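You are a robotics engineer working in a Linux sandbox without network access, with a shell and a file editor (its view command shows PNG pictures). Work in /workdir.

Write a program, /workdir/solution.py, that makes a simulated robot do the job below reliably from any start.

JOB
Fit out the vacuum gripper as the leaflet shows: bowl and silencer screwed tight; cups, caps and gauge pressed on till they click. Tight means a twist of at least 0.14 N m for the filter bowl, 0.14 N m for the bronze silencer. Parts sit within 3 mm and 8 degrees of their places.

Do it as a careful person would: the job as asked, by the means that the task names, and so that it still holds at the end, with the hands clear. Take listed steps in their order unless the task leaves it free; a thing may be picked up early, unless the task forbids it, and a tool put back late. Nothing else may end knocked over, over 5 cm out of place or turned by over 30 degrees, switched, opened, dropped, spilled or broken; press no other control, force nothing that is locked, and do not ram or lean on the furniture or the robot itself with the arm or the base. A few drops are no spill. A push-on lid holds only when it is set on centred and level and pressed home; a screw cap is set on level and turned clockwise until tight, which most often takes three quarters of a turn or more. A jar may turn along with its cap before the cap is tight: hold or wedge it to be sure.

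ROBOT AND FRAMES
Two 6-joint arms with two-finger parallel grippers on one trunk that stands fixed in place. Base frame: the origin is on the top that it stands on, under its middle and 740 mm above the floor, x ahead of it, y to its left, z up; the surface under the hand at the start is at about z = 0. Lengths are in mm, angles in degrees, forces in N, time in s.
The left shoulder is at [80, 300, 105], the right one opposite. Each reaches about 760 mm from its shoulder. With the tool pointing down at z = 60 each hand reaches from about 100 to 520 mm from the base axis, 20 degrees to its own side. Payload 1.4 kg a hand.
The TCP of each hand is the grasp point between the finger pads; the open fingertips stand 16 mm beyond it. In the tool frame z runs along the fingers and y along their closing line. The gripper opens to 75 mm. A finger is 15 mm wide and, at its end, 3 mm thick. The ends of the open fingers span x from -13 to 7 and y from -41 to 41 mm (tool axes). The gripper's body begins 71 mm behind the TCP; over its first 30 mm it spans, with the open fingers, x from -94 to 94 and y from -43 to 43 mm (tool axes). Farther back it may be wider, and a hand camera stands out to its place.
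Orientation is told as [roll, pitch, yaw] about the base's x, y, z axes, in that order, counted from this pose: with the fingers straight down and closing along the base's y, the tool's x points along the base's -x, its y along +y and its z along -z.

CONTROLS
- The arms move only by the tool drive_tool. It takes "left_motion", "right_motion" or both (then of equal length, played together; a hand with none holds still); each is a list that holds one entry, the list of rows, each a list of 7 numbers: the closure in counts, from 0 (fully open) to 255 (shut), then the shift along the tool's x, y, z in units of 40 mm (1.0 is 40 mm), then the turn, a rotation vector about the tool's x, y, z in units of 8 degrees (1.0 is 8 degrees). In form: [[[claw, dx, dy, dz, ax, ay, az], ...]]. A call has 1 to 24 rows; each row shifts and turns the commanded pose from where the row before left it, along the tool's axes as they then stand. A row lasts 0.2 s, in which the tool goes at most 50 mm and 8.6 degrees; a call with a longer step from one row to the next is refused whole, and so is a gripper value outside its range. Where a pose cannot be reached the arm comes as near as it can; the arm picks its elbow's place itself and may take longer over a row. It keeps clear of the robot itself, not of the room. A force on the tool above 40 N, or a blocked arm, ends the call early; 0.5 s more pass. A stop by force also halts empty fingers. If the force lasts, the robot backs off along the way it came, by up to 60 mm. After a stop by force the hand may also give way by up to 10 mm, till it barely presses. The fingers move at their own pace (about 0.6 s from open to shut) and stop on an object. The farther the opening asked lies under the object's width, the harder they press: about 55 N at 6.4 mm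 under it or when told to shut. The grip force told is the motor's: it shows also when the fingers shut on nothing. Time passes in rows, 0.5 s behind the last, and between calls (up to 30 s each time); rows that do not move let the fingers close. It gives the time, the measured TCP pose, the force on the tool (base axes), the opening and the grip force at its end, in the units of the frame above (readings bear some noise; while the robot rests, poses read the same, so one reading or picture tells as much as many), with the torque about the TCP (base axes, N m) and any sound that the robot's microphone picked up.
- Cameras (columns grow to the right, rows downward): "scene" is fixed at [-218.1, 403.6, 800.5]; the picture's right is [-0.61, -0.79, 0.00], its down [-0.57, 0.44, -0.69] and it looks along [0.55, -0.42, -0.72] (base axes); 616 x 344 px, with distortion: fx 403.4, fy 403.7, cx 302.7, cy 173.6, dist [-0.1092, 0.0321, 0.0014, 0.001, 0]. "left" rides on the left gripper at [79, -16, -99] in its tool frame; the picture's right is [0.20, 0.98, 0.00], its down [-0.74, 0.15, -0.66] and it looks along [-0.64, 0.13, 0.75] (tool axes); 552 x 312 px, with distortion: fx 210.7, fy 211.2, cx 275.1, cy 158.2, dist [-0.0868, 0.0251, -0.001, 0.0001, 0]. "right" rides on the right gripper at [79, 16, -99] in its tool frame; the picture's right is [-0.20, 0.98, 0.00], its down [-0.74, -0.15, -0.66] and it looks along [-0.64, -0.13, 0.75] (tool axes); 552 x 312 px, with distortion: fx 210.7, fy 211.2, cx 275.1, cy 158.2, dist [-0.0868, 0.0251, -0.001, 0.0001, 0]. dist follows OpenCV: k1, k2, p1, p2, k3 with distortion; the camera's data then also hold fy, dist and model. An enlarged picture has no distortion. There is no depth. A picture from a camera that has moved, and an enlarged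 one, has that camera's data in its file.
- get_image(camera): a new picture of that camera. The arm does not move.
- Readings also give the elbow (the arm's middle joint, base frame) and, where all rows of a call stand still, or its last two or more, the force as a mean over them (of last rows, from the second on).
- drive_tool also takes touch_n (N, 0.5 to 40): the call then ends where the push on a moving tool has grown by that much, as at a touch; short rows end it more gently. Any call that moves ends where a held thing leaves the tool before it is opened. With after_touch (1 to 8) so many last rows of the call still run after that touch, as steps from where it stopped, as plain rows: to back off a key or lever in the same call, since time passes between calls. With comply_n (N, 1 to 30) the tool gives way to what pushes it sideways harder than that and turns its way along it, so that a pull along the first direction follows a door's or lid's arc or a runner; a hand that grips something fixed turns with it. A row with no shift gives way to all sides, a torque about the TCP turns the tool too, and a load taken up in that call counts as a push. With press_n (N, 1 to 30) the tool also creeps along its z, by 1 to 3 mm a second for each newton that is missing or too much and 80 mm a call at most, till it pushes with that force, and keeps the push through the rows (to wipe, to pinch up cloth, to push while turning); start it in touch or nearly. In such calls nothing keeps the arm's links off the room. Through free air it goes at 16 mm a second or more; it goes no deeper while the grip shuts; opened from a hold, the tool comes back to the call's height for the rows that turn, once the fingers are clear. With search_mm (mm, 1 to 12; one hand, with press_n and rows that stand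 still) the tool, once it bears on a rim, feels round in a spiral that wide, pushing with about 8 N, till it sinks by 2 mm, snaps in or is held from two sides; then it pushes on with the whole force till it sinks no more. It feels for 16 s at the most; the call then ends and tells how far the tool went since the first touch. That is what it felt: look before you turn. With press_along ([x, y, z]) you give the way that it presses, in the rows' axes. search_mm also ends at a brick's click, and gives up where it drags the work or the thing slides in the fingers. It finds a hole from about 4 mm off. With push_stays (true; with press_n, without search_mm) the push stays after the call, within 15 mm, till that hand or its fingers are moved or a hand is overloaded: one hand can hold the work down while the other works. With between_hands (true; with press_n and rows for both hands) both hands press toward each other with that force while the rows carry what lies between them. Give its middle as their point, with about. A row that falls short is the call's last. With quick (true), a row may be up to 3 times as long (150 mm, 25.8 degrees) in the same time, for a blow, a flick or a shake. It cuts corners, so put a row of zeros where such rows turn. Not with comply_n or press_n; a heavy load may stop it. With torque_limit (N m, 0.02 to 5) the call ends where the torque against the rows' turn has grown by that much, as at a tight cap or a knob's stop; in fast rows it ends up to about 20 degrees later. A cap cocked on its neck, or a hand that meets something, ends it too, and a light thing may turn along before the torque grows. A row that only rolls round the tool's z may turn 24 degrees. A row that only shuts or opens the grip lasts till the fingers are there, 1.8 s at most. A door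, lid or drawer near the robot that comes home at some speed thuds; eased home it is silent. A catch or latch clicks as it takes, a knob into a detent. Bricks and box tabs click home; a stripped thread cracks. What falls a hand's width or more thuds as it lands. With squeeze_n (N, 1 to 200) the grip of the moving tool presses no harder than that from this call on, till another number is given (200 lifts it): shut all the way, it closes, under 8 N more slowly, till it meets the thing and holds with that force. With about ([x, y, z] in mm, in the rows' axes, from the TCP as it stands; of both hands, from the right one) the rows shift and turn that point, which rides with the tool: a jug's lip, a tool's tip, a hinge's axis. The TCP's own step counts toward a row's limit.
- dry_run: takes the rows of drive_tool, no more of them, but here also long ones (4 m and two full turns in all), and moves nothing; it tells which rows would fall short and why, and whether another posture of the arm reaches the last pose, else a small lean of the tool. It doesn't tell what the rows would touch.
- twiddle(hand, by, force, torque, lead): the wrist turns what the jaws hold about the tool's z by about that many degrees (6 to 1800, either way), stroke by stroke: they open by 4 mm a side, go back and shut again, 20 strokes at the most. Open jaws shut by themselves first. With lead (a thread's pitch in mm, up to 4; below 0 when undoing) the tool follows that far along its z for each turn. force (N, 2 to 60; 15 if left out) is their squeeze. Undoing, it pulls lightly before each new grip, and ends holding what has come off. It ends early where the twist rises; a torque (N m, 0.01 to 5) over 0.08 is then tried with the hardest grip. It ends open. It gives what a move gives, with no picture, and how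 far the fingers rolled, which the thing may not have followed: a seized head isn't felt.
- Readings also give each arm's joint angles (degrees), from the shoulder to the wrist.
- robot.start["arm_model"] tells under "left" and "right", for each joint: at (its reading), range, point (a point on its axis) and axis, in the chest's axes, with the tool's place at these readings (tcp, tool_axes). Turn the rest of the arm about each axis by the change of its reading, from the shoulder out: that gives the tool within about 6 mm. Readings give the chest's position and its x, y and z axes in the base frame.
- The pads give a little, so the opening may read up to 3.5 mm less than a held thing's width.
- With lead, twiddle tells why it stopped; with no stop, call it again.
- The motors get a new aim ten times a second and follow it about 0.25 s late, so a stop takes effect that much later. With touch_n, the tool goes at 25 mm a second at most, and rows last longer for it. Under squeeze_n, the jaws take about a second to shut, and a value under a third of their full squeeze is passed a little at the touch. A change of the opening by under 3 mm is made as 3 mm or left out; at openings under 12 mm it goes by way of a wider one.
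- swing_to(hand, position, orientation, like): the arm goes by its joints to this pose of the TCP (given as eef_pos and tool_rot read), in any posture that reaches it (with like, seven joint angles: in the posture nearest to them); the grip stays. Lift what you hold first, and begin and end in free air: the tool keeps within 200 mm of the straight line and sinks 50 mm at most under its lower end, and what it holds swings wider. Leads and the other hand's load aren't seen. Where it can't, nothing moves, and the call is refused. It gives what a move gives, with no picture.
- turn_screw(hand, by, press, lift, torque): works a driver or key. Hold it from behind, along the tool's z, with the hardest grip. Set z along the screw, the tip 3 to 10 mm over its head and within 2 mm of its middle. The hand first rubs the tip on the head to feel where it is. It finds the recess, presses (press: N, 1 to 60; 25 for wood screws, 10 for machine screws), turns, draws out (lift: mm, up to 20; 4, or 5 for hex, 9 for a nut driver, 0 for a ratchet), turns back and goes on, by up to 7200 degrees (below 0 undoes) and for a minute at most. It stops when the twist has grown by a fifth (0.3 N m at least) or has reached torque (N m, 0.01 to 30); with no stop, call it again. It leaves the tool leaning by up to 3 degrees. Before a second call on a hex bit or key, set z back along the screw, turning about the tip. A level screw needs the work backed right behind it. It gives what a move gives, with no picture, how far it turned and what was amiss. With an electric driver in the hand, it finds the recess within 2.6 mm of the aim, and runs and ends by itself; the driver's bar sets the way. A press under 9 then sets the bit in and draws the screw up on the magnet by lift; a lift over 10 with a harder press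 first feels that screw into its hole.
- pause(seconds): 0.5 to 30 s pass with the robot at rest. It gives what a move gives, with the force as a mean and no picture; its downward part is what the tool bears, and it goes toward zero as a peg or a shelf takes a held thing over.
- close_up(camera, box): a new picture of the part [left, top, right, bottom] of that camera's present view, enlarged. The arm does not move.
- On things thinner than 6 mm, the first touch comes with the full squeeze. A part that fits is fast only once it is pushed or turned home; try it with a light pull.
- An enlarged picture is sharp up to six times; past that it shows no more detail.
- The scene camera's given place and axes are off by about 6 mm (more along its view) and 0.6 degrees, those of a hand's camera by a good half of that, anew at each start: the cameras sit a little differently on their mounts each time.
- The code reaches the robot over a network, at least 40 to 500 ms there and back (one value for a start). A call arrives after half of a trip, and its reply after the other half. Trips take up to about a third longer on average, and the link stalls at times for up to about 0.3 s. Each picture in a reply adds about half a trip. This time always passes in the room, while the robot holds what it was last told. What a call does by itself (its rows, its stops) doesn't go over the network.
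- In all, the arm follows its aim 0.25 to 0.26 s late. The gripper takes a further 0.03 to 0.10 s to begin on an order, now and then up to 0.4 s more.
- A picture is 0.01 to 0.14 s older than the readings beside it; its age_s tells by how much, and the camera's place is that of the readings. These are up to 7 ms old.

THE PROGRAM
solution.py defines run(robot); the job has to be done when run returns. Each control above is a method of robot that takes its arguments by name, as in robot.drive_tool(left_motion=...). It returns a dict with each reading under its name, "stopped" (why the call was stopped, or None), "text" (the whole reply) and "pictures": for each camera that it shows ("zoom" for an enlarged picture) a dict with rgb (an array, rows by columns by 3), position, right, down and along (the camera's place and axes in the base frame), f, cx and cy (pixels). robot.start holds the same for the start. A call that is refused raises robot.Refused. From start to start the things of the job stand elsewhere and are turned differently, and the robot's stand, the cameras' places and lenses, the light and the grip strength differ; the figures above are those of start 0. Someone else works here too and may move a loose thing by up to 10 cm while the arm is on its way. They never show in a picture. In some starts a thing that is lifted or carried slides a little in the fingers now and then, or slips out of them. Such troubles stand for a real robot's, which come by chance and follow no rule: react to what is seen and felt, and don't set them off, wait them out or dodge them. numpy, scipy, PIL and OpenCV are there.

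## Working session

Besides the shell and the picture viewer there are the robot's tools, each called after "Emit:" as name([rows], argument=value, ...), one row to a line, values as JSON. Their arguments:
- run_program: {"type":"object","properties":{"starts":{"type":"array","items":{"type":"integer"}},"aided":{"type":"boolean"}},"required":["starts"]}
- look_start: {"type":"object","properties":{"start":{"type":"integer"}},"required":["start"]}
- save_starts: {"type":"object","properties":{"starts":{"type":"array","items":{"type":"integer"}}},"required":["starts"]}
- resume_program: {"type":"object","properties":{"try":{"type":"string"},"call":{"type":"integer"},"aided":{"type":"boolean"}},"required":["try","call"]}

Start 0 reads:
time_s: 0.0
left_eef_pos: [396.0, 296.9, 110.7]
left_tool_rot: [-0.2, 1.0, 0.1]
left_wrist_force: [-0.3, -0.1, -0.1]
left_torque: [-0.02, 0.02, 0.0]
left_width: 75.1
left_grip_force: 0.1
left_joint angles: [0.4, 25.1, 0.0, 77.2, 78.7, 89.8, 0.4]
left_elbow: [191.8, 299.0, 343.8]
right_eef_pos: [397.6, -296.7, 123.3]
right_tool_rot: [0.2, 1.0, -0.1]
right_wrist_force: [-0.4, -0.1, -0.9]
right_torque: [0.01, -0.01, -0.01]
right_width: 75.1
right_grip_force: 0.1
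right_joint angles: [0.4, 25.6, 0.0, 73.7, 81.7, 89.8, 0.5]
right_elbow: [193.9, -299.1, 343.0]
chest position: [0.0, -0.0, 105.0]
chest axes: [[1.0, 0.0, 0.0], [0.0, 1.0, 0.0], [0.0, 0.0, 1.0]]
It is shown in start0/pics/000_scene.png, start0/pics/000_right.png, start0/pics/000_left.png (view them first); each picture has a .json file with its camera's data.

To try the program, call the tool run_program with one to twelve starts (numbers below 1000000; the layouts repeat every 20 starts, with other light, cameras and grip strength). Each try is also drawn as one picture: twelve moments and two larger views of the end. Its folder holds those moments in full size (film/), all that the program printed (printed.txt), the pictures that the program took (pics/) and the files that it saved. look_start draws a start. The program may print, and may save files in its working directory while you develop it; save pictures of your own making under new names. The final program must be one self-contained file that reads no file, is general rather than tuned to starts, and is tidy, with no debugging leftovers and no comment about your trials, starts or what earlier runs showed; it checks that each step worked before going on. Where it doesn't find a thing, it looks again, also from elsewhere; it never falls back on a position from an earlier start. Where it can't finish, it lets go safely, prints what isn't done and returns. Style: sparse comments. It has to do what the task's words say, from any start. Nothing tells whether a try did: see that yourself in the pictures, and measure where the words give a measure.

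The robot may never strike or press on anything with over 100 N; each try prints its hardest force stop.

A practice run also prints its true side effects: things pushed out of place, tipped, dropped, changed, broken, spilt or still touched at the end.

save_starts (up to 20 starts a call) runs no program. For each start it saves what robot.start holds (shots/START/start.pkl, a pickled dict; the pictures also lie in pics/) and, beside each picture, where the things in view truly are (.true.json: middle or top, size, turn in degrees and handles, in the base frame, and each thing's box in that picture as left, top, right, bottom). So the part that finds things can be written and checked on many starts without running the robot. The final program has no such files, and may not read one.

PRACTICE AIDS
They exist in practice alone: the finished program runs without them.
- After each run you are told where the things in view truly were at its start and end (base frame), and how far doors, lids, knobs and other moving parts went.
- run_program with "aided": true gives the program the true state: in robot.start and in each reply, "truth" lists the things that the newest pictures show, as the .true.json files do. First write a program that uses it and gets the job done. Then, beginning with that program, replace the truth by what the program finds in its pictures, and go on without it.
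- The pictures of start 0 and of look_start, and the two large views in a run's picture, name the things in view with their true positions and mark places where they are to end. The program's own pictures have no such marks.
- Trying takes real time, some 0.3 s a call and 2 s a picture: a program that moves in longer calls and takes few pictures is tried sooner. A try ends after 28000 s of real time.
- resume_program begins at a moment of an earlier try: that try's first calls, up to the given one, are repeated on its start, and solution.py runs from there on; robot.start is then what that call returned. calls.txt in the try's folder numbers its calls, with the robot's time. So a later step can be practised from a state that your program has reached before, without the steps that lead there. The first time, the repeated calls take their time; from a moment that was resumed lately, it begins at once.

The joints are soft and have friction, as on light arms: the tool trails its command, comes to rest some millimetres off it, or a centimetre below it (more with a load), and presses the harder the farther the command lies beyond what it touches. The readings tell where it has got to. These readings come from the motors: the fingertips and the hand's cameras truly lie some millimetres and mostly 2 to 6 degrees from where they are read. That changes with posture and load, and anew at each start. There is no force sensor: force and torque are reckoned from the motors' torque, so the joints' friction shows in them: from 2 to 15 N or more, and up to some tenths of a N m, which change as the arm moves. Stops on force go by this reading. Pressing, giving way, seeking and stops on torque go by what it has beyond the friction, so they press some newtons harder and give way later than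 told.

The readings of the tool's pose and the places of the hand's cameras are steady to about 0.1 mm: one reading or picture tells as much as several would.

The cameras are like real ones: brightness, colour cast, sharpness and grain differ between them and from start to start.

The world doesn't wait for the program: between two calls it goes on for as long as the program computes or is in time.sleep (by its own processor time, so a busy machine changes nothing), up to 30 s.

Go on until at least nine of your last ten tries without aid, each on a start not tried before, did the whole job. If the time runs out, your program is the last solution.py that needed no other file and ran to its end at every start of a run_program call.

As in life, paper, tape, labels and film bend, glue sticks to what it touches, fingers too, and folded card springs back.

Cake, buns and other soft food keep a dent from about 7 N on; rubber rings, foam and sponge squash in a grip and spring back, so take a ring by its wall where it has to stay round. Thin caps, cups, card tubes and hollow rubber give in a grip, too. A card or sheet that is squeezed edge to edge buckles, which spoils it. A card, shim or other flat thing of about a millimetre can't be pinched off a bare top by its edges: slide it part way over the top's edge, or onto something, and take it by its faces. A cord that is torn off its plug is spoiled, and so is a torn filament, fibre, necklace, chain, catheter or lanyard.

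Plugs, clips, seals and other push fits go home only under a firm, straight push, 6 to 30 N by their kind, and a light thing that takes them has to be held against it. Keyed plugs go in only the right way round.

```bash
cd /workdir; ls -laR . | head -50; cat start0/pics/*.json; nproc; free -g; python3 -c "import cv2, numpy, scipy; print(cv2.__version__, numpy.__version__, scipy.__version__)"; python3 --version; pip list 2>/dev/null
```

```text
.:
total 16
drwxr-xr-x  4 agent agent 4096 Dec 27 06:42 .
drwxr-xr-x 22 root  root  4096 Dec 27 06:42 ..
drwxr-xr-x  2 agent agent 4096 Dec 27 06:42 pics
drwxr-xr-x  3 agent agent 4096 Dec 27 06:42 start0

./pics:
total 8
drwxr-xr-x 2 agent agent 4096 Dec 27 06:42 .
drwxr-xr-x 4 agent agent 4096 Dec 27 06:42 ..

./start0:
total 12
drwxr-xr-x 3 agent agent 4096 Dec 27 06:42 .
drwxr-xr-x 4 agent agent 4096 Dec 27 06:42 ..
drwxr-xr-x 2 agent agent 4096 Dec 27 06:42 pics

./start0/pics:
total 704
drwxr-xr-x 2 agent agent   4096 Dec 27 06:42 .
drwxr-xr-x 3 agent agent   4096 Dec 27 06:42 ..
-rw-r--r-- 1 agent agent    272 Jan  1  1970 000_left.json
-rw-r--r-- 1 agent agent 178747 Jan  1  1970 000_left.png
-rw-r--r-- 1 agent agent    273 Jan  1  1970 000_right.json
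-rw-r--r-- 1 agent agent 230068 Jan  1  1970 000_right.png
-rw-r--r-- 1 agent agent    274 Jan  1  1970 000_scene.json
-rw-r--r-- 1 agent agent 285591 Jan  1  1970 000_scene.png
{"position": [319.2, 280.4, 211.8], "right": [-0.2037, 0.9791, -0.0001], "down": [0.7492, 0.156, 0.6437], "along": [0.6302, 0.131, -0.7653], "f": 210.7, "cx": 275.1, "cy": 158.2, "fy": 211.2, "dist": [-0.0868, 0.0251, -0.001, 0.0001, 0], "model": "radial", "age_s": 0.026}{"position": [320.0, -281.1, 224.3], "right": [0.2045, 0.9789, 0.0012], "down": [0.7483, -0.1571, 0.6445], "along": [0.631, -0.1309, -0.7646], "f": 210.7, "cx": 275.1, "cy": 158.2, "fy": 211.2, "dist": [-0.0868, 0.0251, -0.001, 0.0001, 0], "model": "radial", "age_s": 0.03}{"position": [-218.1, 403.6, 800.5], "right": [-0.6091, -0.7931, 0.0], "down": [-0.5713, 0.4388, -0.6936], "along": [0.5501, -0.4225, -0.7204], "f": 403.4, "cx": 302.7, "cy": 173.6, "fy": 403.7, "dist": [-0.1092, 0.0321, 0.0014, 0.001, 0], "model": "radial", "age_s": 0.082}2
               total        used        free      shared  buff/cache   available
Mem:               3           0           3           0           0           3
Swap:              0           0           0
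4.12.0 2.3.5 1.16.1
Python 3.13.15
```

View /workdir/start0/pics/000_scene.png

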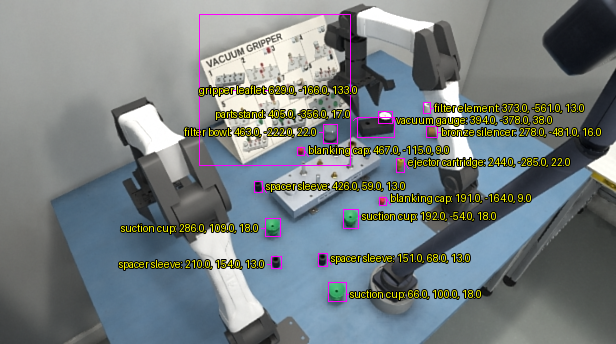

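View /workdir/start0/pics/000_right.png

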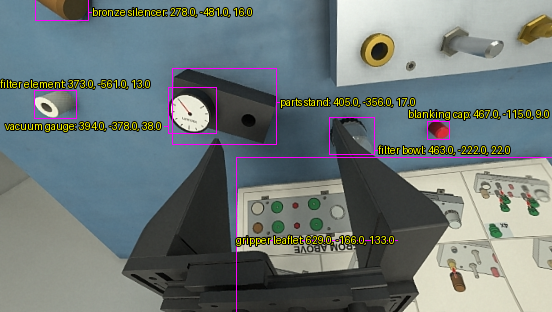

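View /workdir/start0/pics/000_left.png

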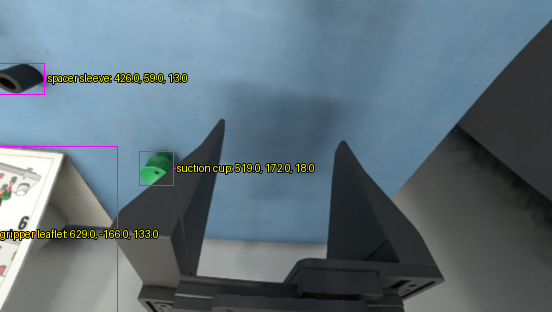

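Emit:
save_starts(starts=[0,1,2,3,4,5,6,7,8,9,10,11,12,13,14,15,16,17,18,19])

```text
shots/0: start.pkl, pics/000_scene.true.json, pics/000_right.true.json, pics/000_left.true.json
shots/1: start.pkl, pics/000_scene.true.json, pics/000_right.true.json, pics/000_left.true.json
shots/2: start.pkl, pics/000_scene.true.json, pics/000_right.true.json, pics/000_left.true.json
shots/3: start.pkl, pics/000_scene.true.json, pics/000_right.true.json, pics/000_left.true.json
shots/4: start.pkl, pics/000_scene.true.json, pics/000_right.true.json, pics/000_left.true.json
shots/5: start.pkl, pics/000_scene.true.json, pics/000_right.true.json, pics/000_left.true.json
shots/6: start.pkl, pics/000_scene.true.json, pics/000_right.true.json, pics/000_left.true.json
shots/7: start.pkl, pics/000_scene.true.json, pics/000_right.true.json, pics/000_left.true.json
shots/8: start.pkl, pics/000_scene.true.json, pics/000_right.true.json, pics/000_left.true.json
shots/9: start.pkl, pics/000_scene.true.json, pics/000_right.true.json, pics/000_left.true.json
shots/10: start.pkl, pics/000_scene.true.json, pics/000_right.true.json, pics/000_left.true.json
shots/11: start.pkl, pics/000_scene.true.json, pics/000_right.true.json, pics/000_left.true.json
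shots/12: start.pkl, pics/000_scene.true.json, pics/000_right.true.json, pics/000_left.true.json
shots/13: start.pkl, pics/000_scene.true.json, pics/000_right.true.json, pics/000_left.true.json
shots/14: start.pkl, pics/000_scene.true.json, pics/000_right.true.json, pics/000_left.true.json
shots/15: start.pkl, pics/000_scene.true.json, pics/000_right.true.json, pics/000_left.true.json
shots/16: start.pkl, pics/000_scene.true.json, pics/000_right.true.json, pics/000_left.true.json
shots/17: start.pkl, pics/000_scene.true.json, pics/000_right.true.json, pics/000_left.true.json
shots/18: start.pkl, pics/000_scene.true.json, pics/000_right.true.json, pics/000_left.true.json
shots/19: start.pkl, pics/000_scene.true.json, pics/000_right.true.json, pics/000_left.true.json
```

```bash
cd /workdir; ls shots/0 shots/0/pics; python3 - <<'E'
import pickle, json
s=pickle.load(open('shots/0/start.pkl','rb'))
for k,v in s.items():
    if k=='pictures':
        for c,p in v.items(): print(c,{a:(b if a!='rgb' else b.shape) for a,b in p.items()})
    else: print(k,repr(v)[:2500])
for t in json.load(open('shots/0/pics/000_scene.true.json')) if isinstance(json.load(open('shots/0/pics/000_scene.true.json')),list) else [json.load(open('shots/0/pics/000_scene.true.json'))]: print(t)
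E
```

```text
shots/0:
pics
start.pkl

shots/0/pics:
000_left.json
000_left.png
000_left.true.json
000_right.json
000_right.png
000_right.true.json
000_scene.json
000_scene.png
000_scene.true.json
stopped None
text 'time_s: 0.0\nleft_eef_pos: [396.0, 296.9, 110.7]\nleft_tool_rot: [-0.2, 1.0, 0.1]\nleft_wrist_force: [-0.3, -0.1, -0.1]\nleft_torque: [-0.02, 0.02, 0.0]\nleft_width: 75.1\nleft_grip_force: 0.1\nleft_joint angles: [0.4, 25.1, 0.0, 77.2, 78.7, 89.8, 0.4]\nleft_elbow: [191.8, 299.0, 343.8]\nright_eef_pos: [397.6, -296.7, 123.3]\nright_tool_rot: [0.2, 1.0, -0.1]\nright_wrist_force: [-0.4, -0.1, -0.9]\nright_torque: [0.01, -0.01, -0.01]\nright_width: 75.1\nright_grip_force: 0.1\nright_joint angles: [0.4, 25.6, 0.0, 73.7, 81.7, 89.8, 0.5]\nright_elbow: [193.9, -299.1, 343.0]\nchest position: [0.0, -0.0, 105.0]\nchest axes: [[1.0, 0.0, 0.0], [0.0, 1.0, 0.0], [0.0, 0.0, 1.0]]'
time_s 0.0
left_eef_pos [396.0, 296.9, 110.7]
left_tool_rot [-0.2, 1.0, 0.1]
left_wrist_force [-0.3, -0.1, -0.1]
left_torque [-0.02, 0.02, 0.0]
left_width 75.1
left_grip_force 0.1
left_joint angles [0.4, 25.1, 0.0, 77.2, 78.7, 89.8, 0.4]
left_elbow [191.8, 299.0, 343.8]
right_eef_pos [397.6, -296.7, 123.3]
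right_tool_rot [0.2, 1.0, -0.1]
right_wrist_force [-0.4, -0.1, -0.9]
right_torque [0.01, -0.01, -0.01]
right_width 75.1
right_grip_force 0.1
right_joint angles [0.4, 25.6, 0.0, 73.7, 81.7, 89.8, 0.5]
right_elbow [193.9, -299.1, 343.0]
chest position [0.0, -0.0, 105.0]
chest axes [[1.0, 0.0, 0.0], [0.0, 1.0, 0.0], [0.0, 0.0, 1.0]]
scene {'position': array([-218.1,  403.6,  800.5]), 'right': array([-0.6091, -0.7931,  0.    ]), 'down': array([-0.5713,  0.4388, -0.6936]), 'along': array([ 0.5501, -0.4225, -0.7204]), 'f': 403.4, 'cx': 302.7, 'cy': 173.6, 'fy': 403.7, 'dist': array([-0.1092,  0.0321,  0.0014,  0.001 ,  0.    ]), 'model': 'radial', 'age_s': 0.082, 'rgb': (344, 616, 3)}
right {'position': array([ 320. , -281.1,  224.3]), 'right': array([0.2045, 0.9789, 0.0012]), 'down': array([ 0.7483, -0.1571,  0.6445]), 'along': array([ 0.631 , -0.1309, -0.7646]), 'f': 210.7, 'cx': 275.1, 'cy': 158.2, 'fy': 211.2, 'dist': array([-0.0868,  0.0251, -0.001 ,  0.0001,  0.    ]), 'model': 'radial', 'age_s': 0.03, 'rgb': (312, 552, 3)}
left {'position': array([319.2, 280.4, 211.8]), 'right': array([-2.037e-01,  9.791e-01, -1.000e-04]), 'down': array([0.7492, 0.156 , 0.6437]), 'along': array([ 0.6302,  0.131 , -0.7653]), 'f': 210.7, 'cx': 275.1, 'cy': 158.2, 'fy': 211.2, 'dist': array([-0.0868,  0.0251, -0.001 ,  0.0001,  0.    ]), 'model': 'radial', 'age_s': 0.026, 'rgb': (312, 552, 3)}
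arm_model {'left': {'at': [0.39, 25.11, 0.0, 77.24, 78.67, 89.79, 0.45], 'range': [[-148.0, 173.0], [-88.0, 118.0], [0.0, 0.0], [2.0, 175.0], [-88.0, 88.0], [2.0, 178.0], [-118.0, 118.0]], 'point': [[60.0, 300.0, -40.9], [80.0, 299.8, 0.0], [80.0, 299.8, 0.0], [192.0, 299.1, 239.1], [444.2, 297.4, 245.3], [482.3, 297.2, 170.6], [442.2, 297.3, 136.0]], 'axis': [[0.0, 0.0, -1.0], [0.0067, 1.0, 0.0], [0.0, 0.0, 0.0], [0.0067, 1.0, 0.0], [0.0067, 1.0, 0.0], [0.9998, -0.0067, -0.0178], [0.0178, 0.0036, 0.9998]], 'slides': [False, False, False, False, False, False, False], 'tcp': [395.9, 296.8, 5.9], 'tool_axes': [[-0.9998, -0.0011, 0.0178], [-0.0011, 1.0, -0.0035], [-0.0178, -0.0036, -0.9998]]}, 'right': {'at': [0.39, 25.61, 0.0, 73.69, 81.65, 89.76, 0.47], 'range': [[-148.0, 173.0], [-88.0, 118.0], [0.0, 0.0], [2.0, 175.0], [-88.0, 88.0], [2.0, 178.0], [-118.0, 118.0]], 'point': [[60.0, -300.0, -40.9], [80.0, -299.8, 0.0], [80.0, -299.8, 0.0], [194.1, -299.1, 238.1], [445.6, -297.4, 257.7], [483.9, -297.1, 183.0], [443.8, -297.3, 148.4]], 'axis': [[0.0, 0.0, 1.0], [-0.0068, 1.0, 0.0], [0.0, 0.0, 0.0], [-0.0068, 1.0, 0.0], [-0.0068, 1.0, 0.0], [-0.9998, -0.0068, 0.0168], [-0.0168, 0.0041, -0.9999]], 'slides': [False, False, False, False, False, False, False], 'tcp': [397.6, -296.7, 18.2], 'tool_axes': [[-0.9999, 0.0014, 0.0168], [0.0015, 1.0, 0.004], [-0.0168, 0.0041, -0.9999]]}}
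{'time_s': 0.0, 'things': [{'name': 'spacer sleeve', 'centre': [210.0, 154.0, 13.0], 'size': [19.0, 19.0, 25.0], 'yaw': 25.0, 'tilt': 0, 'foot_top_z': [0.0, 25.0], 'box': [271, 256, 281, 268]}, {'name': 'spacer sleeve', 'centre': [151.0, 68.0, 13.0], 'size': [19.0, 19.0, 25.0], 'yaw': -26.0, 'tilt': 0, 'foot_top_z': [0.0, 25.0], 'box': [318, 253, 327, 266]}, {'name': 'spacer sleeve', 'centre': [426.0, 59.0, 13.0], 'size': [19.0, 19.0, 25.0], 'yaw': 173.0, 'tilt': 0, 'foot_top_z': [0.0, 25.0], 'box': [254, 181, 262, 192]}, {'name': 'filter element', 'centre': [373.0, -561.0, 13.0], 'size': [24.0, 24.0, 26.0], 'yaw': -111.0, 'tilt': 0, 'foot_top_z': [0.0, 26.0], 'box': [423, 102, 430, 113]}, {'name': 'ejector cartridge', 'centre': [244.0, -285.0, 22.0], 'size': [17.0, 17.0, 43.0], 'yaw': -33.0, 'tilt': 0, 'foot_top_z': [0.0, 43.0], 'box': [396, 158, 404, 172]}, {'name': 'suction cup', 'centre': [286.0, 109.0, 18.0], 'size': [35.0, 35.0, 36.0], 'yaw': 49.0, 'tilt': 0, 'foot_top_z': [0.0, 36.0], 'box': [265, 218, 280, 236]}, {'name': 'suction cup', 'centre': [66.0, 100.0, 18.0], 'size': [35.0, 35.0, 36.0], 'yaw': 69.0, 'tilt': 0, 'foot_top_z': [0.0, 36.0], 'box': [328, 282, 346, 301]}, {'name': 'suction cup', 'centre': [192.0, -54.0, 18.0], 'size': [35.0, 35.0, 36.0], 'yaw': -58.0, 'tilt': 0, 'foot_top_z': [0.0, 36.0], 'box': [343, 209, 358, 228]}, {'name': 'suction cup', 'centre': [519.0, 172.0, 18.0], 'size': [35.0, 35.0, 36.0], 'yaw': 158.0, 'tilt': 0, 'foot_top_z': [0.0, 36.0]}, {'name': 'blanking cap', 'centre': [467.0, -115.0, 9.0], 'size': [16.0, 16.0, 18.0], 'yaw': 136.0, 'tilt': 0, 'foot_top_z': [0.0, 18.0], 'box': [297, 147, 304, 155]}, {'name': 'blanking cap', 'centre': [191.0, -164.0, 9.0], 'size': [16.0, 16.0, 18.0], 'yaw': 65.0, 'tilt': 0, 'foot_top_z': [0.0, 18.0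], 'box': [379, 197, 386, 205]}, {'name': 'filter bowl', 'centre': [463.0, -222.0, 22.0], 'size': [41.0, 41.0, 44.0], 'yaw': -84.0, 'tilt': 0, 'foot_top_z': [0.0, 44.0], 'box': [323, 124, 337, 143]}, {'name': 'bronze silencer', 'centre': [278.0, -481.0, 16.0], 'size': [32.0, 32.0, 45.0], 'yaw': 42.0, 'tilt': 90, 'foot_top_z': [0.0, 32.0], 'box': [426, 126, 437, 137]}, {'name': 'vacuum gauge', 'centre': [394.0, -378.0, 38.0], 'size': [40.0, 40.0, 34.0], 'yaw': -116.0, 'tilt': 0, 'foot_top_z': [21.0, 55.0], 'box': [378, 111, 392, 123]}, {'name': 'parts stand', 'centre': [405.0, -356.0, 17.0], 'size': [100.0, 44.0, 34.0], 'yaw': -116.0, 'tilt': 0, 'foot_top_z': [0.0, 34.0], 'box': [357, 117, 394, 137]}, {'name': 'gripper leaflet', 'centre': [629.0, -166.0, 133.0], 'size': [420.0, 193.0, 265.0], 'yaw': -89.0, 'tilt': 0, 'foot_top_z': [0.0, 265.0], 'box': [199, 14, 350, 165]}]}
```

```bash
cd /workdir; python3 - <<'E'
import cv2, numpy as np
ims=[cv2.imread(f'shots/{i}/pics/000_scene.png') for i in range(20)]
for k in range(2):
    rows=[np.hstack(ims[k*9+r*3:k*9+r*3+3]) for r in range(3)]
    cv2.imwrite(f'pics/all{k}.png',np.vstack(rows))
E
```

```text
(no output)
```

View /workdir/pics/all0.png

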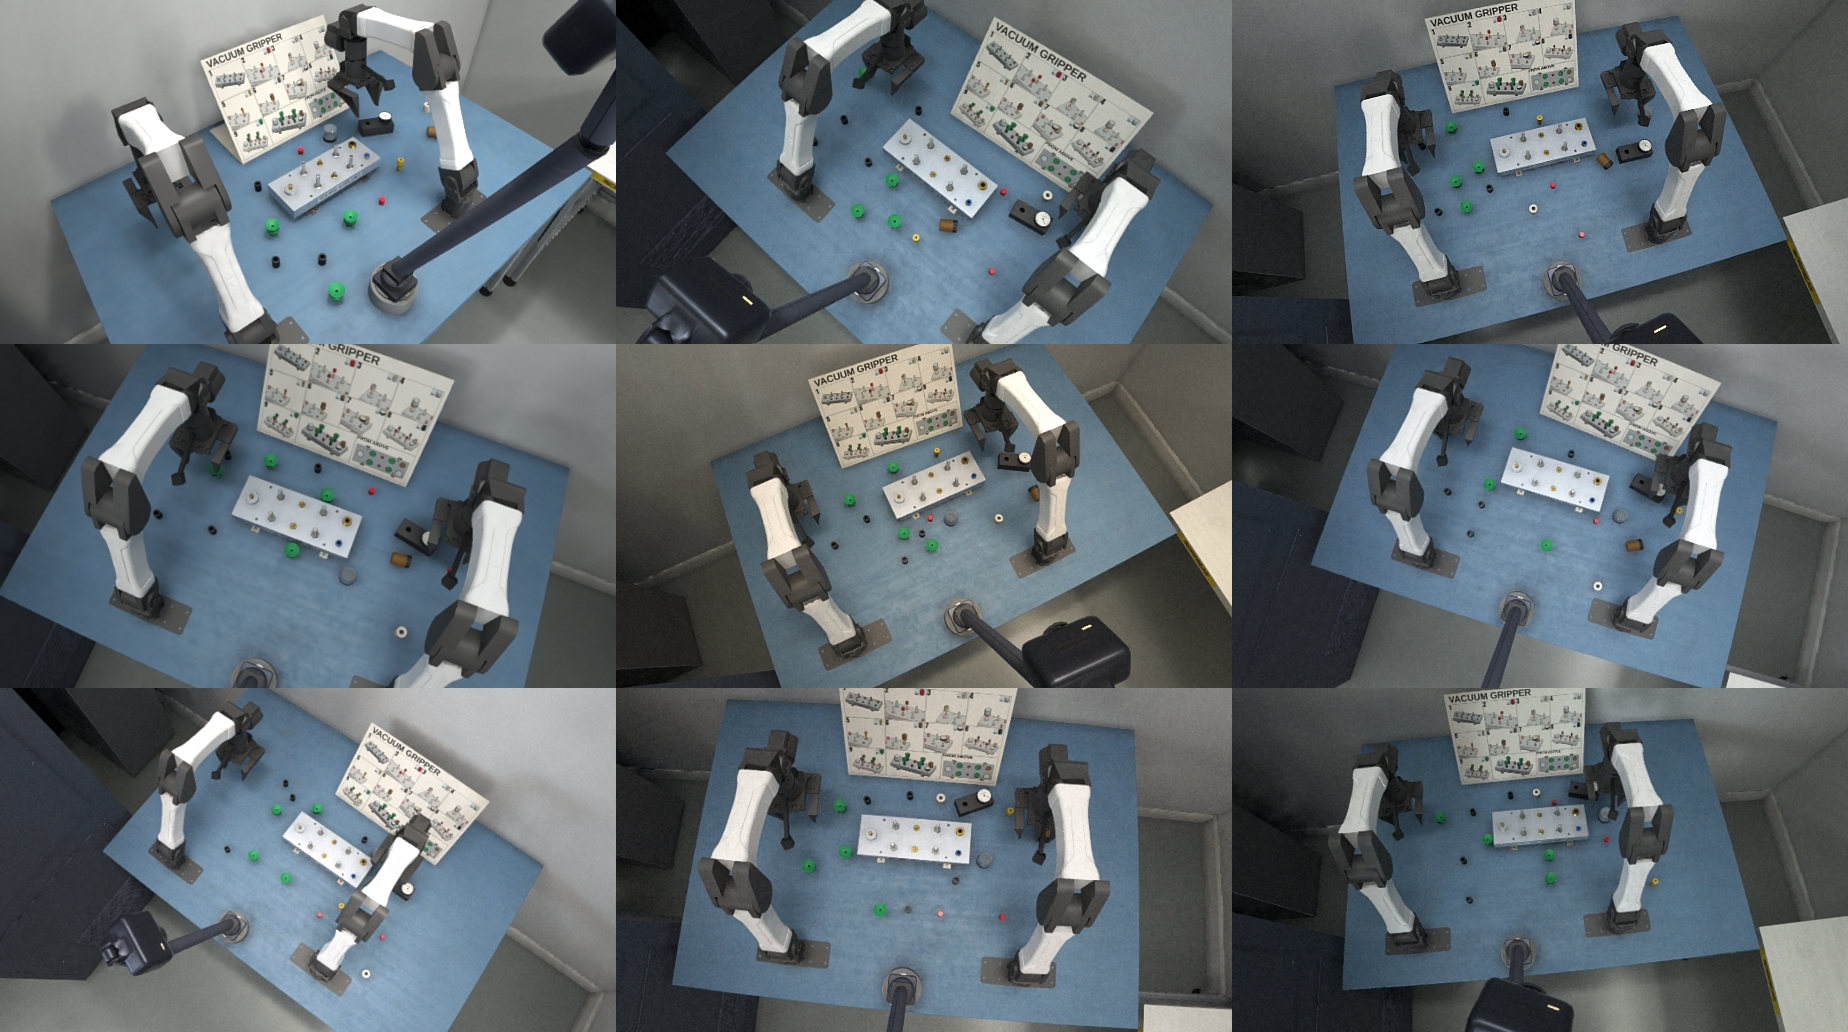

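```bash
cd /workdir; cat > solution.py <<'E'
import numpy as np, cv2
def run(robot):
    def sv(n,r):
        print(r['text'])
        for c,p in r['pictures'].items():
            print(c,{a:(b if a!='rgb' else b.shape) for a,b in p.items()})
            cv2.imwrite(f'{n}_{c}.png',p['rgb'][:,:,::-1])
    sv('leaf',robot.close_up(camera='scene',box=[330,10,545,200]))
    for i,(x,y) in enumerate([(340,20),(400,50),(460,80),(335,60),(385,90),(440,120)]):
        sv(f'leaf{i}',robot.close_up(camera='scene',box=[x,y,x+90,y+70]))
    sv('man',robot.close_up(camera='scene',box=[260,115,390,225]))
    sv('parts',robot.close_up(camera='scene',box=[310,175,450,255]))
    sv('parts2',robot.close_up(camera='scene',box=[215,140,320,250]))
E
python3 - <<'E'
import json
for s in range(20):
    d={}
    for c in ['scene','left','right']:
        for t in json.load(open(f'/workdir/shots/{s}/pics/000_{c}.true.json'))['things']:
            d[(t['name'],tuple(t['centre']))]=t
    print(s,' | '.join(f"{k[0].split()[-1][:5]} {k[1][0]:.0f},{k[1][1]:.0f}"+(f" y{t['yaw']:.0f}" if k[0].split()[-1] in('silencer','stand','leaflet') else '')+(f" T{t['tilt']}" if t['tilt'] else '') for k,t in d.items()))
E
```

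```text
0 sleev 210,154 | sleev 151,68 | sleev 426,59 | eleme 373,-561 | cartr 244,-285 | cup 286,109 | cup 66,100 | cup 192,-54 | cup 519,172 | cap 467,-115 | cap 191,-164 | bowl 463,-222 | silen 278,-481 y42 T90 | gauge 394,-378 | stand 405,-356 y-116 | leafl 629,-166 y-89
1 sleev 233,211 | sleev 182,367 | sleev 437,208 | sleev 283,347 | eleme 460,-208 | cartr 156,-20 | cup 114,137 | cup 231,125 | cup 154,48 | cup 420,398 | cap 216,-213 | cap 399,-114 | bowl 348,-344 | silen 235,-59 y123 T90 | gauge 389,-232 | stand 385,-207 y-81
2 sleev 301,134 | sleev 538,31 | sleev 487,309 | sleev 269,292 | eleme 209,26 | cartr 475,-61 | cup 259,207 | cup 367,151 | cup 340,224 | cup 517,207 | cap 266,-48 | cap 106,-87 | bowl 421,-395 | silen 299,-216 y25 T90 | gauge 305,-338 | stand 306,-313 y-91
3 sleev 533,53 | sleev 284,236 | sleev 270,382 | sleev 483,287 | eleme 219,-268 | cartr 533,-308 | cup 428,291 | cup 304,33 | cup 465,4 | cup 501,170 | cap 526,-96 | cap 402,-341 | bowl 298,-112 | silen 380,-217 y97 T90 | gauge 443,-261 | stand 448,-237 y-102
4 sleev 267,-2 | sleev 379,130 | sleev 343,248 | sleev 216,78 | eleme 211,-228 | cartr 485,-155 | cup 286,48 | cup 219,-11 | cup 451,153 | cup 495,-10 | cap 301,-45 | bowl 273,-99 | silen 235,-375 y179 T90 | gauge 344,-388 | stand 356,-366 y-121 | leafl 657,-79 y-93
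5 sleev 256,188 | sleev 165,193 | sleev 481,-21 | sleev 264,296 | eleme 128,-200 | cartr 403,-367 | cup 196,-28 | cup 317,181 | cup 439,360 | cup 492,141 | cap 429,-459 | cap 308,-148 | bowl 342,-211 | silen 271,-272 y117 T90 | gauge 442,-293 | stand 447,-269 y-103
6 sleev 193,179 | sleev 473,114 | sleev 492,-174 | sleev 503,166 | eleme 130,-421 | cartr 256,-238 | cup 226,-41 | cup 483,19 | cup 399,126 | cup 225,90 | cap 196,-197 | cap 257,-402 | bowl 475,-239 | silen 508,-332 y67 T90 | gauge 423,-378 | stand 424,-353 y-91
7 sleev 288,-116 | sleev 491,145 | sleev 200,4 | sleev 515,28 | eleme 511,-58 | cartr 487,-249 | cup 464,216 | cup 290,279 | cup 191,75 | cup 336,184 | cap 201,-247 | cap 196,-83 | bowl 349,-190 | silen 437,-351 y-3 T90 | gauge 518,-173 | stand 508,-151 y-65
8 sleev 462,116 | sleev 297,151 | sleev 512,-12 | sleev 169,138 | eleme 509,-99 | cartr 168,-427 | cup 445,220 | cup 353,70 | cup 283,-117 | cup 210,-113 | cap 474,-156 | cap 327,-309 | bowl 407,-315 | silen 510,-369 y63 T90 | gauge 497,-283 | stand 504,-259 y-106
9 sleev 215,-115 | sleev 392,159 | sleev 230,-35 | sleev 278,-119 | eleme 393,-341 | cartr 338,-339 | cup 322,156 | cup 490,332 | cup 523,-26 | cup 375,330 | cap 241,91 | cap 509,-339 | bowl 370,-234 | silen 348,-408 y-20 T90 | gauge 477,-247 | stand 480,-223 y-99
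10 sleev 62,138 | sleev 563,376 | sleev 477,179 | sleev 305,490 | eleme 436,-69 | cartr 442,28 | cup 473,272 | cup 150,180 | cup 262,211 | cup 228,327 | cap 259,-258 | cap 481,66 | bowl 402,-346 | silen 316,-267 y162 T90 | gauge 418,-189 | stand 418,-164 y-89
11 sleev 217,35 | sleev 505,348 | sleev 358,278 | sleev 488,279 | eleme 304,165 | cartr 256,138 | cup 515,482 | cup 177,231 | cup 267,246 | cup 506,115 | cap 492,63 | cap 481,-269 | bowl 136,-214 | silen 339,-270 y-99 T90 | gauge 355,-154 | stand 359,-130 y-99
12 sleev 514,-161 | sleev 260,10 | sleev 344,252 | sleev 320,114 | eleme 441,-502 | cartr 231,-39 | cup 532,141 | cup 181,28 | cup 241,75 | cup 276,195 | cap 255,-208 | bowl 501,-285 | silen 509,-427 y-103 T90 | gauge 405,-346 | stand 398,-322 y-74 | leafl 675,-158 y-90
13 sleev 538,-36 | sleev 304,96 | sleev 228,21 | sleev 473,90 | eleme 333,-575 | cartr 229,-393 | cup 325,205 | cup 371,312 | cup 161,199 | cap 555,-357 | cap 129,-149 | bowl 453,-317 | silen 446,-420 y96 T90 | gauge 312,-362 | stand 321,-338 y-111 | leafl 680,-125 y-89
14 sleev 436,264 | sleev 487,340 | sleev 301,4 | sleev 474,76 | eleme 195,-4 | cartr 525,-65 | cup 231,65 | cup 306,135 | cup 466,-51 | cup 155,245 | cap 506,-175 | bowl 199,-86 | silen 206,-300 y14 T90 | gauge 443,-297 | stand 457,-276 y-126 | leafl 665,37 y-91
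15 sleev 315,415 | sleev 397,218 | sleev 415,284 | sleev 542,287 | eleme 413,-205 | cartr 210,-63 | cup 143,57 | cup 225,150 | cup 315,210 | cup 463,229 | cap 226,-358 | cap 452,-76 | bowl 447,8 | silen 442,-373 y-161 T90 | gauge 312,-261 | stand 300,-239 y-62
16 sleev 329,311 | sleev 417,446 | sleev 315,372 | sleev 499,278 | eleme 395,-299 | cartr 138,-148 | cup 345,233 | cup 428,190 | cup 472,119 | cup 105,72 | cap 204,0 | cap 175,-327 | bowl 330,-201 | silen 226,-392 y-166 T90 | gauge 409,-200 | stand 420,-178 y-116
17 sleev 222,34 | sleev 235,207 | sleev 612,202 | sleev 269,299 | eleme 480,49 | cartr 320,-180 | cup 494,152 | cup 382,296 | cup 284,243 | cup 272,90 | cap 533,-141 | cap 150,27 | bowl 293,-124 | silen 289,-56 y-157 T90 | gauge 437,-186 | stand 449,-164 y-119
18 sleev 448,22 | sleev 405,-36 | sleev 329,149 | eleme 575,-454 | cartr 487,-586 | cup 195,-71 | cup 486,-36 | cup 380,231 | cup 208,18 | cap 481,-253 | cap 419,-374 | bowl 250,-281 | silen 88,-461 y11 T90 | gauge 426,-486 | stand 433,-462 y-107 | leafl 660,-184 y-95
19 sleev 172,169 | sleev 245,67 | sleev 355,220 | sleev 487,167 | eleme 352,-234 | cartr 201,-177 | cup 449,47 | cup 119,182 | cup 177,103 | cup 462,263 | cap 135,-45 | cap 257,27 | bowl 506,-392 | silen 308,-351 y55 T90 | gauge 446,-244 | stand 439,-220 y-75
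```

Emit:
run_program(starts=[1])

```text
start 1: the program ran to its end; ended at 4 s after 10 calls; force stops 0; side effects: none; picture: runs/002_start1/film.png
truly, at the start (base frame, mm): spacer sleeve middle [233.0, 211.0, 13.0], turned 140.0 degrees; spacer sleeve middle [182.0, 367.0, 13.0], turned -157.0 degrees; spacer sleeve middle [437.0, 208.0, 13.0], turned 122.0 degrees; spacer sleeve middle [283.0, 347.0, 13.0], turned 105.0 degrees; filter element middle [460.0, -208.0, 13.0], turned -16.0 degrees; ejector cartridge middle [156.0, -20.0, 22.0], turned 21.0 degrees; suction cup middle [114.0, 137.0, 18.0], turned -69.0 degrees; suction cup middle [231.0, 125.0, 18.0], turned -64.0 degrees; suction cup middle [154.0, 48.0, 18.0], turned -55.0 degrees; suction cup middle [420.0, 398.0, 18.0], turned 128.0 degrees; blanking cap middle [216.0, -213.0, 9.0], turned 96.0 degrees; blanking cap middle [399.0, -114.0, 9.0], turned -21.0 degrees; filter bowl middle [348.0, -344.0, 22.0], turned -116.0 degrees; bronze silencer middle [235.0, -59.0, 16.0], turned 123.0 degrees; vacuum gauge middle [389.0, -232.0, 38.0], turned -81.0 degrees; parts stand middle [385.0, -207.0, 17.0], turned -81.0 degrees
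truly, at the end (base frame, mm): spacer sleeve middle [233.0, 211.0, 13.0], turned 140.0 degrees; spacer sleeve middle [182.0, 367.0, 13.0], turned -157.0 degrees; spacer sleeve middle [437.0, 208.0, 13.0], turned 122.0 degrees; spacer sleeve middle [283.0, 347.0, 13.0], turned 105.0 degrees; filter element middle [460.0, -208.0, 13.0], turned -16.0 degrees; ejector cartridge middle [156.0, -20.0, 22.0], turned 21.0 degrees; suction cup middle [114.0, 137.0, 18.0], turned -69.0 degrees; suction cup middle [231.0, 125.0, 18.0], turned -64.0 degrees; suction cup middle [154.0, 48.0, 18.0], turned -55.0 degrees; suction cup middle [420.0, 398.0, 18.0], turned 128.0 degrees; blanking cap middle [216.0, -213.0, 9.0], turned 96.0 degrees; blanking cap middle [399.0, -114.0, 9.0], turned -21.0 degrees; filter bowl middle [348.0, -344.0, 22.0], turned -116.0 degrees; bronze silencer middle [235.0, -59.0, 16.0], turned 123.0 degrees; vacuum gauge middle [389.0, -232.0, 38.0], turned -81.0 degrees; parts stand middle [385.0, -207.0, 17.0], turned -81.0 degrees
s': 0.038, 'rgb': (346, 616, 3)}
4.72 times; it has an f, cx and cy of its own
zoom {'position': array([   1.8, -163.3, 1086. ]), 'right': array([ 0.6453, -0.764 ,  0.    ]), 'down': array([-0.7191, -0.6074, -0.3376]), 'along': array([ 0.2579,  0.2178, -0.9413]), 'f': 2035.3, 'cx': -378.7, 'cy': 601.2, 'age_s': 0.031, 'rgb': (346, 616, 3)}
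4.71 times; it has an f, cx and cy of its own
zoom {'position': array([   1.8, -163.3, 1086. ]), 'right': array([ 0.6453, -0.764 ,  0.    ]), 'down': array([-0.7191, -0.6074, -0.3376]), 'along': array([ 0.2579,  0.2178, -0.9413]), 'f': 2030.4, 'cx': -673.4, 'cy': 459.4, 'age_s': 0.037, 'rgb': (346, 616, 3)}
4.83 times; it has an f, cx and cy of its own
zoom {'position': array([   1.8, -163.3, 1086. ]), 'right': array([ 0.6453, -0.764 ,  0.    ]), 'down': array([-0.7191, -0.6074, -0.3376]), 'along': array([ 0.2579,  0.2178, -0.9413]), 'f': 2080.1, 'cx': -70.0, 'cy': 557.2, 'age_s': 0.016, 'rgb': (346, 616, 3)}
4.83 times; it has an f, cx and cy of its own
zoom {'position': array([   1.8, -163.3, 1086. ]), 'right': array([ 0.6453, -0.764 ,  0.    ]), 'down': array([-0.7191, -0.6074, -0.3376]), 'along': array([ 0.2579,  0.2178, -0.9413]), 'f': 2082.6, 'cx': -316.8, 'cy': 412.7, 'age_s': 0.032, 'rgb': (346, 616, 3)}
4.80 times; it has an f, cx and cy of its own
zoom {'position': array([   1.8, -163.3, 1086. ]), 'right': array([ 0.6453, -0.764 ,  0.    ]), 'down': array([-0.7191, -0.6074, -0.3376]), 'along': array([ 0.2579,  0.2178, -0.9413]), 'f': 2069.9, 'cx': -587.9, 'cy': 266.2, 'age_s': 0.038, 'rgb': (346, 616, 3)}
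3.14 times; it has an f, cx and cy of its own
zoom {'position': array([   1.8, -163.3, 1086. ]), 'right': array([ 0.6453, -0.764 ,  0.    ]), 'down': array([-0.7191, -0.6074, -0.3376]), 'along': array([ 0.2579,  0.2178, -0.9413]), 'f': 1350.9, 'cx': 237.4, 'cy': 184.7, 'age_s': 0.018, 'rgb': (346, 616, 3)}
4.27 times; it has an f, cx and cy of its own
zoom {'position': array([   1.8, -163.3, 1086. ]), 'right': array([ 0.6453, -0.764 ,  0.    ]), 'down': array([-0.7191, -0.6074, -0.3376]), 'along': array([ 0.2579,  0.2178, -0.9413]), 'f': 1839.3, 'cx': -26.8, 'cy': -5.7, 'age_s': 0.034, 'rgb': (346, 616, 3)}
3.13 times; it has an f, cx and cy of its own
zoom {'position': array([   1.8, -163.3, 1086. ]), 'right': array([ 0.6453, -0.764 ,  0.    ]), 'down': array([-0.7191, -0.6074, -0.3376]), 'along': array([ 0.2579,  0.2178, -0.9413]), 'f': 1348.8, 'cx': 419.3, 'cy': 105.8, 'age_s': 0.027, 'rgb': (346, 616, 3)}
```

```bash
cd /workdir; ls runs/002_start1 runs/002_start1/*/ | head -60; cat runs/002_start1/calls.txt; python3 - <<'E'
import cv2, numpy as np,glob
d='runs/002_start1/'
f=lambda n: cv2.imread(glob.glob(d+f'**/{n}_zoom.png',recursive=True)[0])
cv2.imwrite('pics/leaf.png',np.vstack([np.hstack([f(f'leaf{i}') for i in r]) for r in [(0,1,2),(3,4,5)]]))
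cv2.imwrite('pics/parts.png',np.vstack([np.hstack([f('leaf'),f('man')]),np.hstack([f('parts'),f('parts2')])]))
E
```

```text
runs/002_start1:
calls.txt
film
film.png
leaf0_zoom.png
leaf1_zoom.png
leaf2_zoom.png
leaf3_zoom.png
leaf4_zoom.png
leaf5_zoom.png
leaf_zoom.png
man_zoom.png
parts2_zoom.png
parts_zoom.png
pics
printed.txt
solution.py

runs/002_start1/film/:
00_0s.png
01_0s.png
02_0s.png
03_0s.png
04_0s.png
05_0s.png
06_4s.png
07_4s.png
08_4s.png
09_4s.png
10_4s.png
11_4s.png

runs/002_start1/pics/:
000_left.json
000_left.png
000_right.json
000_right.png
000_scene.json
000_scene.png
001_zoom.json
001_zoom.png
002_zoom.json
002_zoom.png
003_zoom.json
003_zoom.png
004_zoom.json
004_zoom.png
005_zoom.json
005_zoom.png
006_zoom.json
006_zoom.png
007_zoom.json
007_zoom.png
008_zoom.json
008_zoom.png
009_zoom.json
009_zoom.png
010_zoom.json
010_zoom.png
1 0.2 s close_up
2 0.5 s close_up
3 0.9 s close_up
4 1.2 s close_up
5 1.6 s close_up
6 2.0 s close_up
7 2.3 s close_up
8 2.7 s close_up
9 3.0 s close_up
10 3.4 s close_up
```

View /workdir/pics/leaf.png

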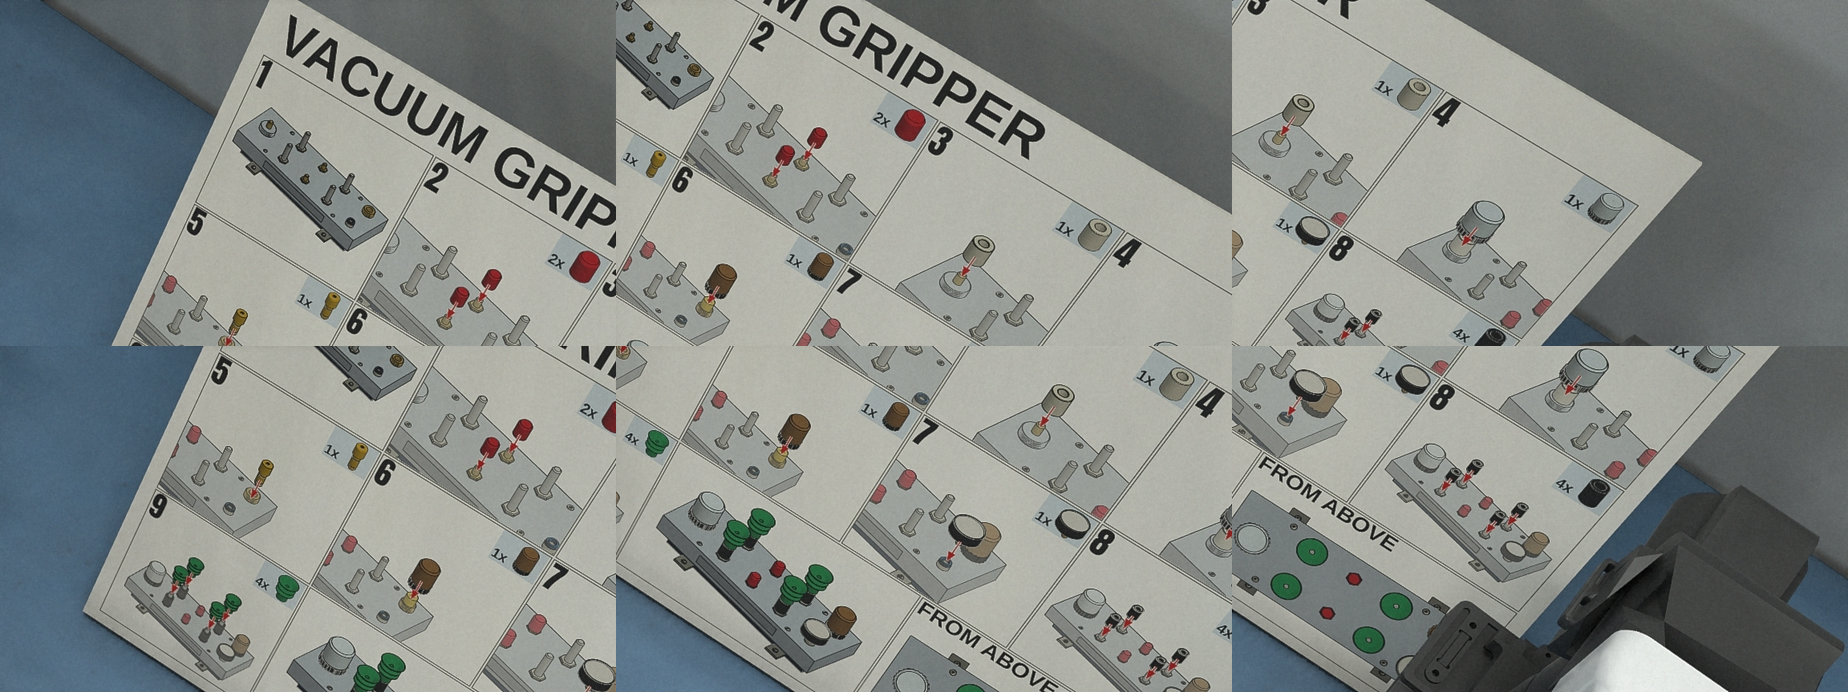

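View /workdir/pics/parts.png

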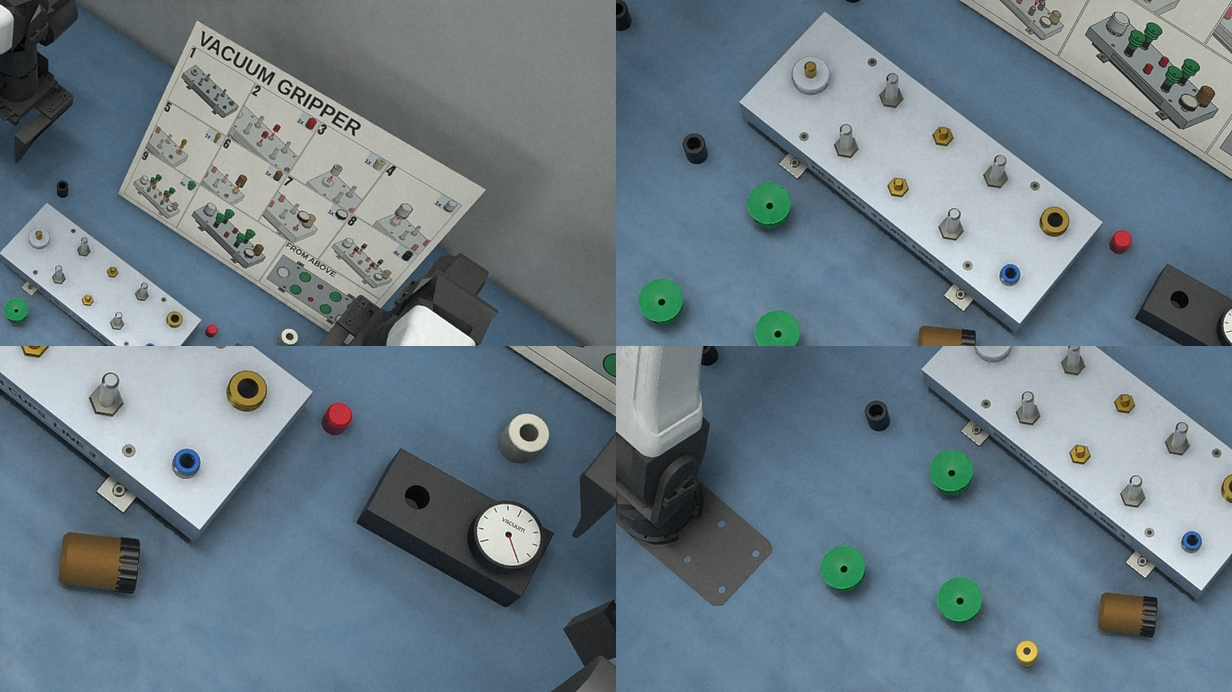

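Emit:
look_start(start=1)

```text
time_s: 0.0
left_eef_pos: [397.0, 296.7, 117.1]
left_tool_rot: [-0.2, 0.7, 0.1]
left_wrist_force: [0.9, -0.4, 0.1]
left_torque: [0.0, 0.01, -0.02]
left_width: 75.2
left_grip_force: 0.0
left_joint angles: [0.4, 25.1, 0.0, 75.8, 79.8, 89.8, 0.4]
left_elbow: [191.9, 299.0, 344.0]
right_eef_pos: [396.0, -296.6, 122.3]
right_tool_rot: [0.2, 1.5, 0.1]
right_wrist_force: [0.0, 0.8, 0.0]
right_torque: [-0.01, 0.0, -0.01]
right_width: 75.2
right_grip_force: 0.1
right_joint angles: [0.4, 25.8, 0.0, 73.8, 82.0, 89.8, 0.4]
right_elbow: [195.1, -299.1, 343.1]
chest position: [-0.2, -0.1, 105.0]
chest axes: [[1.0, 0.0, 0.0], [0.0, 1.0, 0.0], [0.0, 0.0, 1.0]]
pictures: runs/003_start1/pics/000_scene.png, runs/003_start1/pics/000_right.png, runs/003_start1/pics/000_left.png
```

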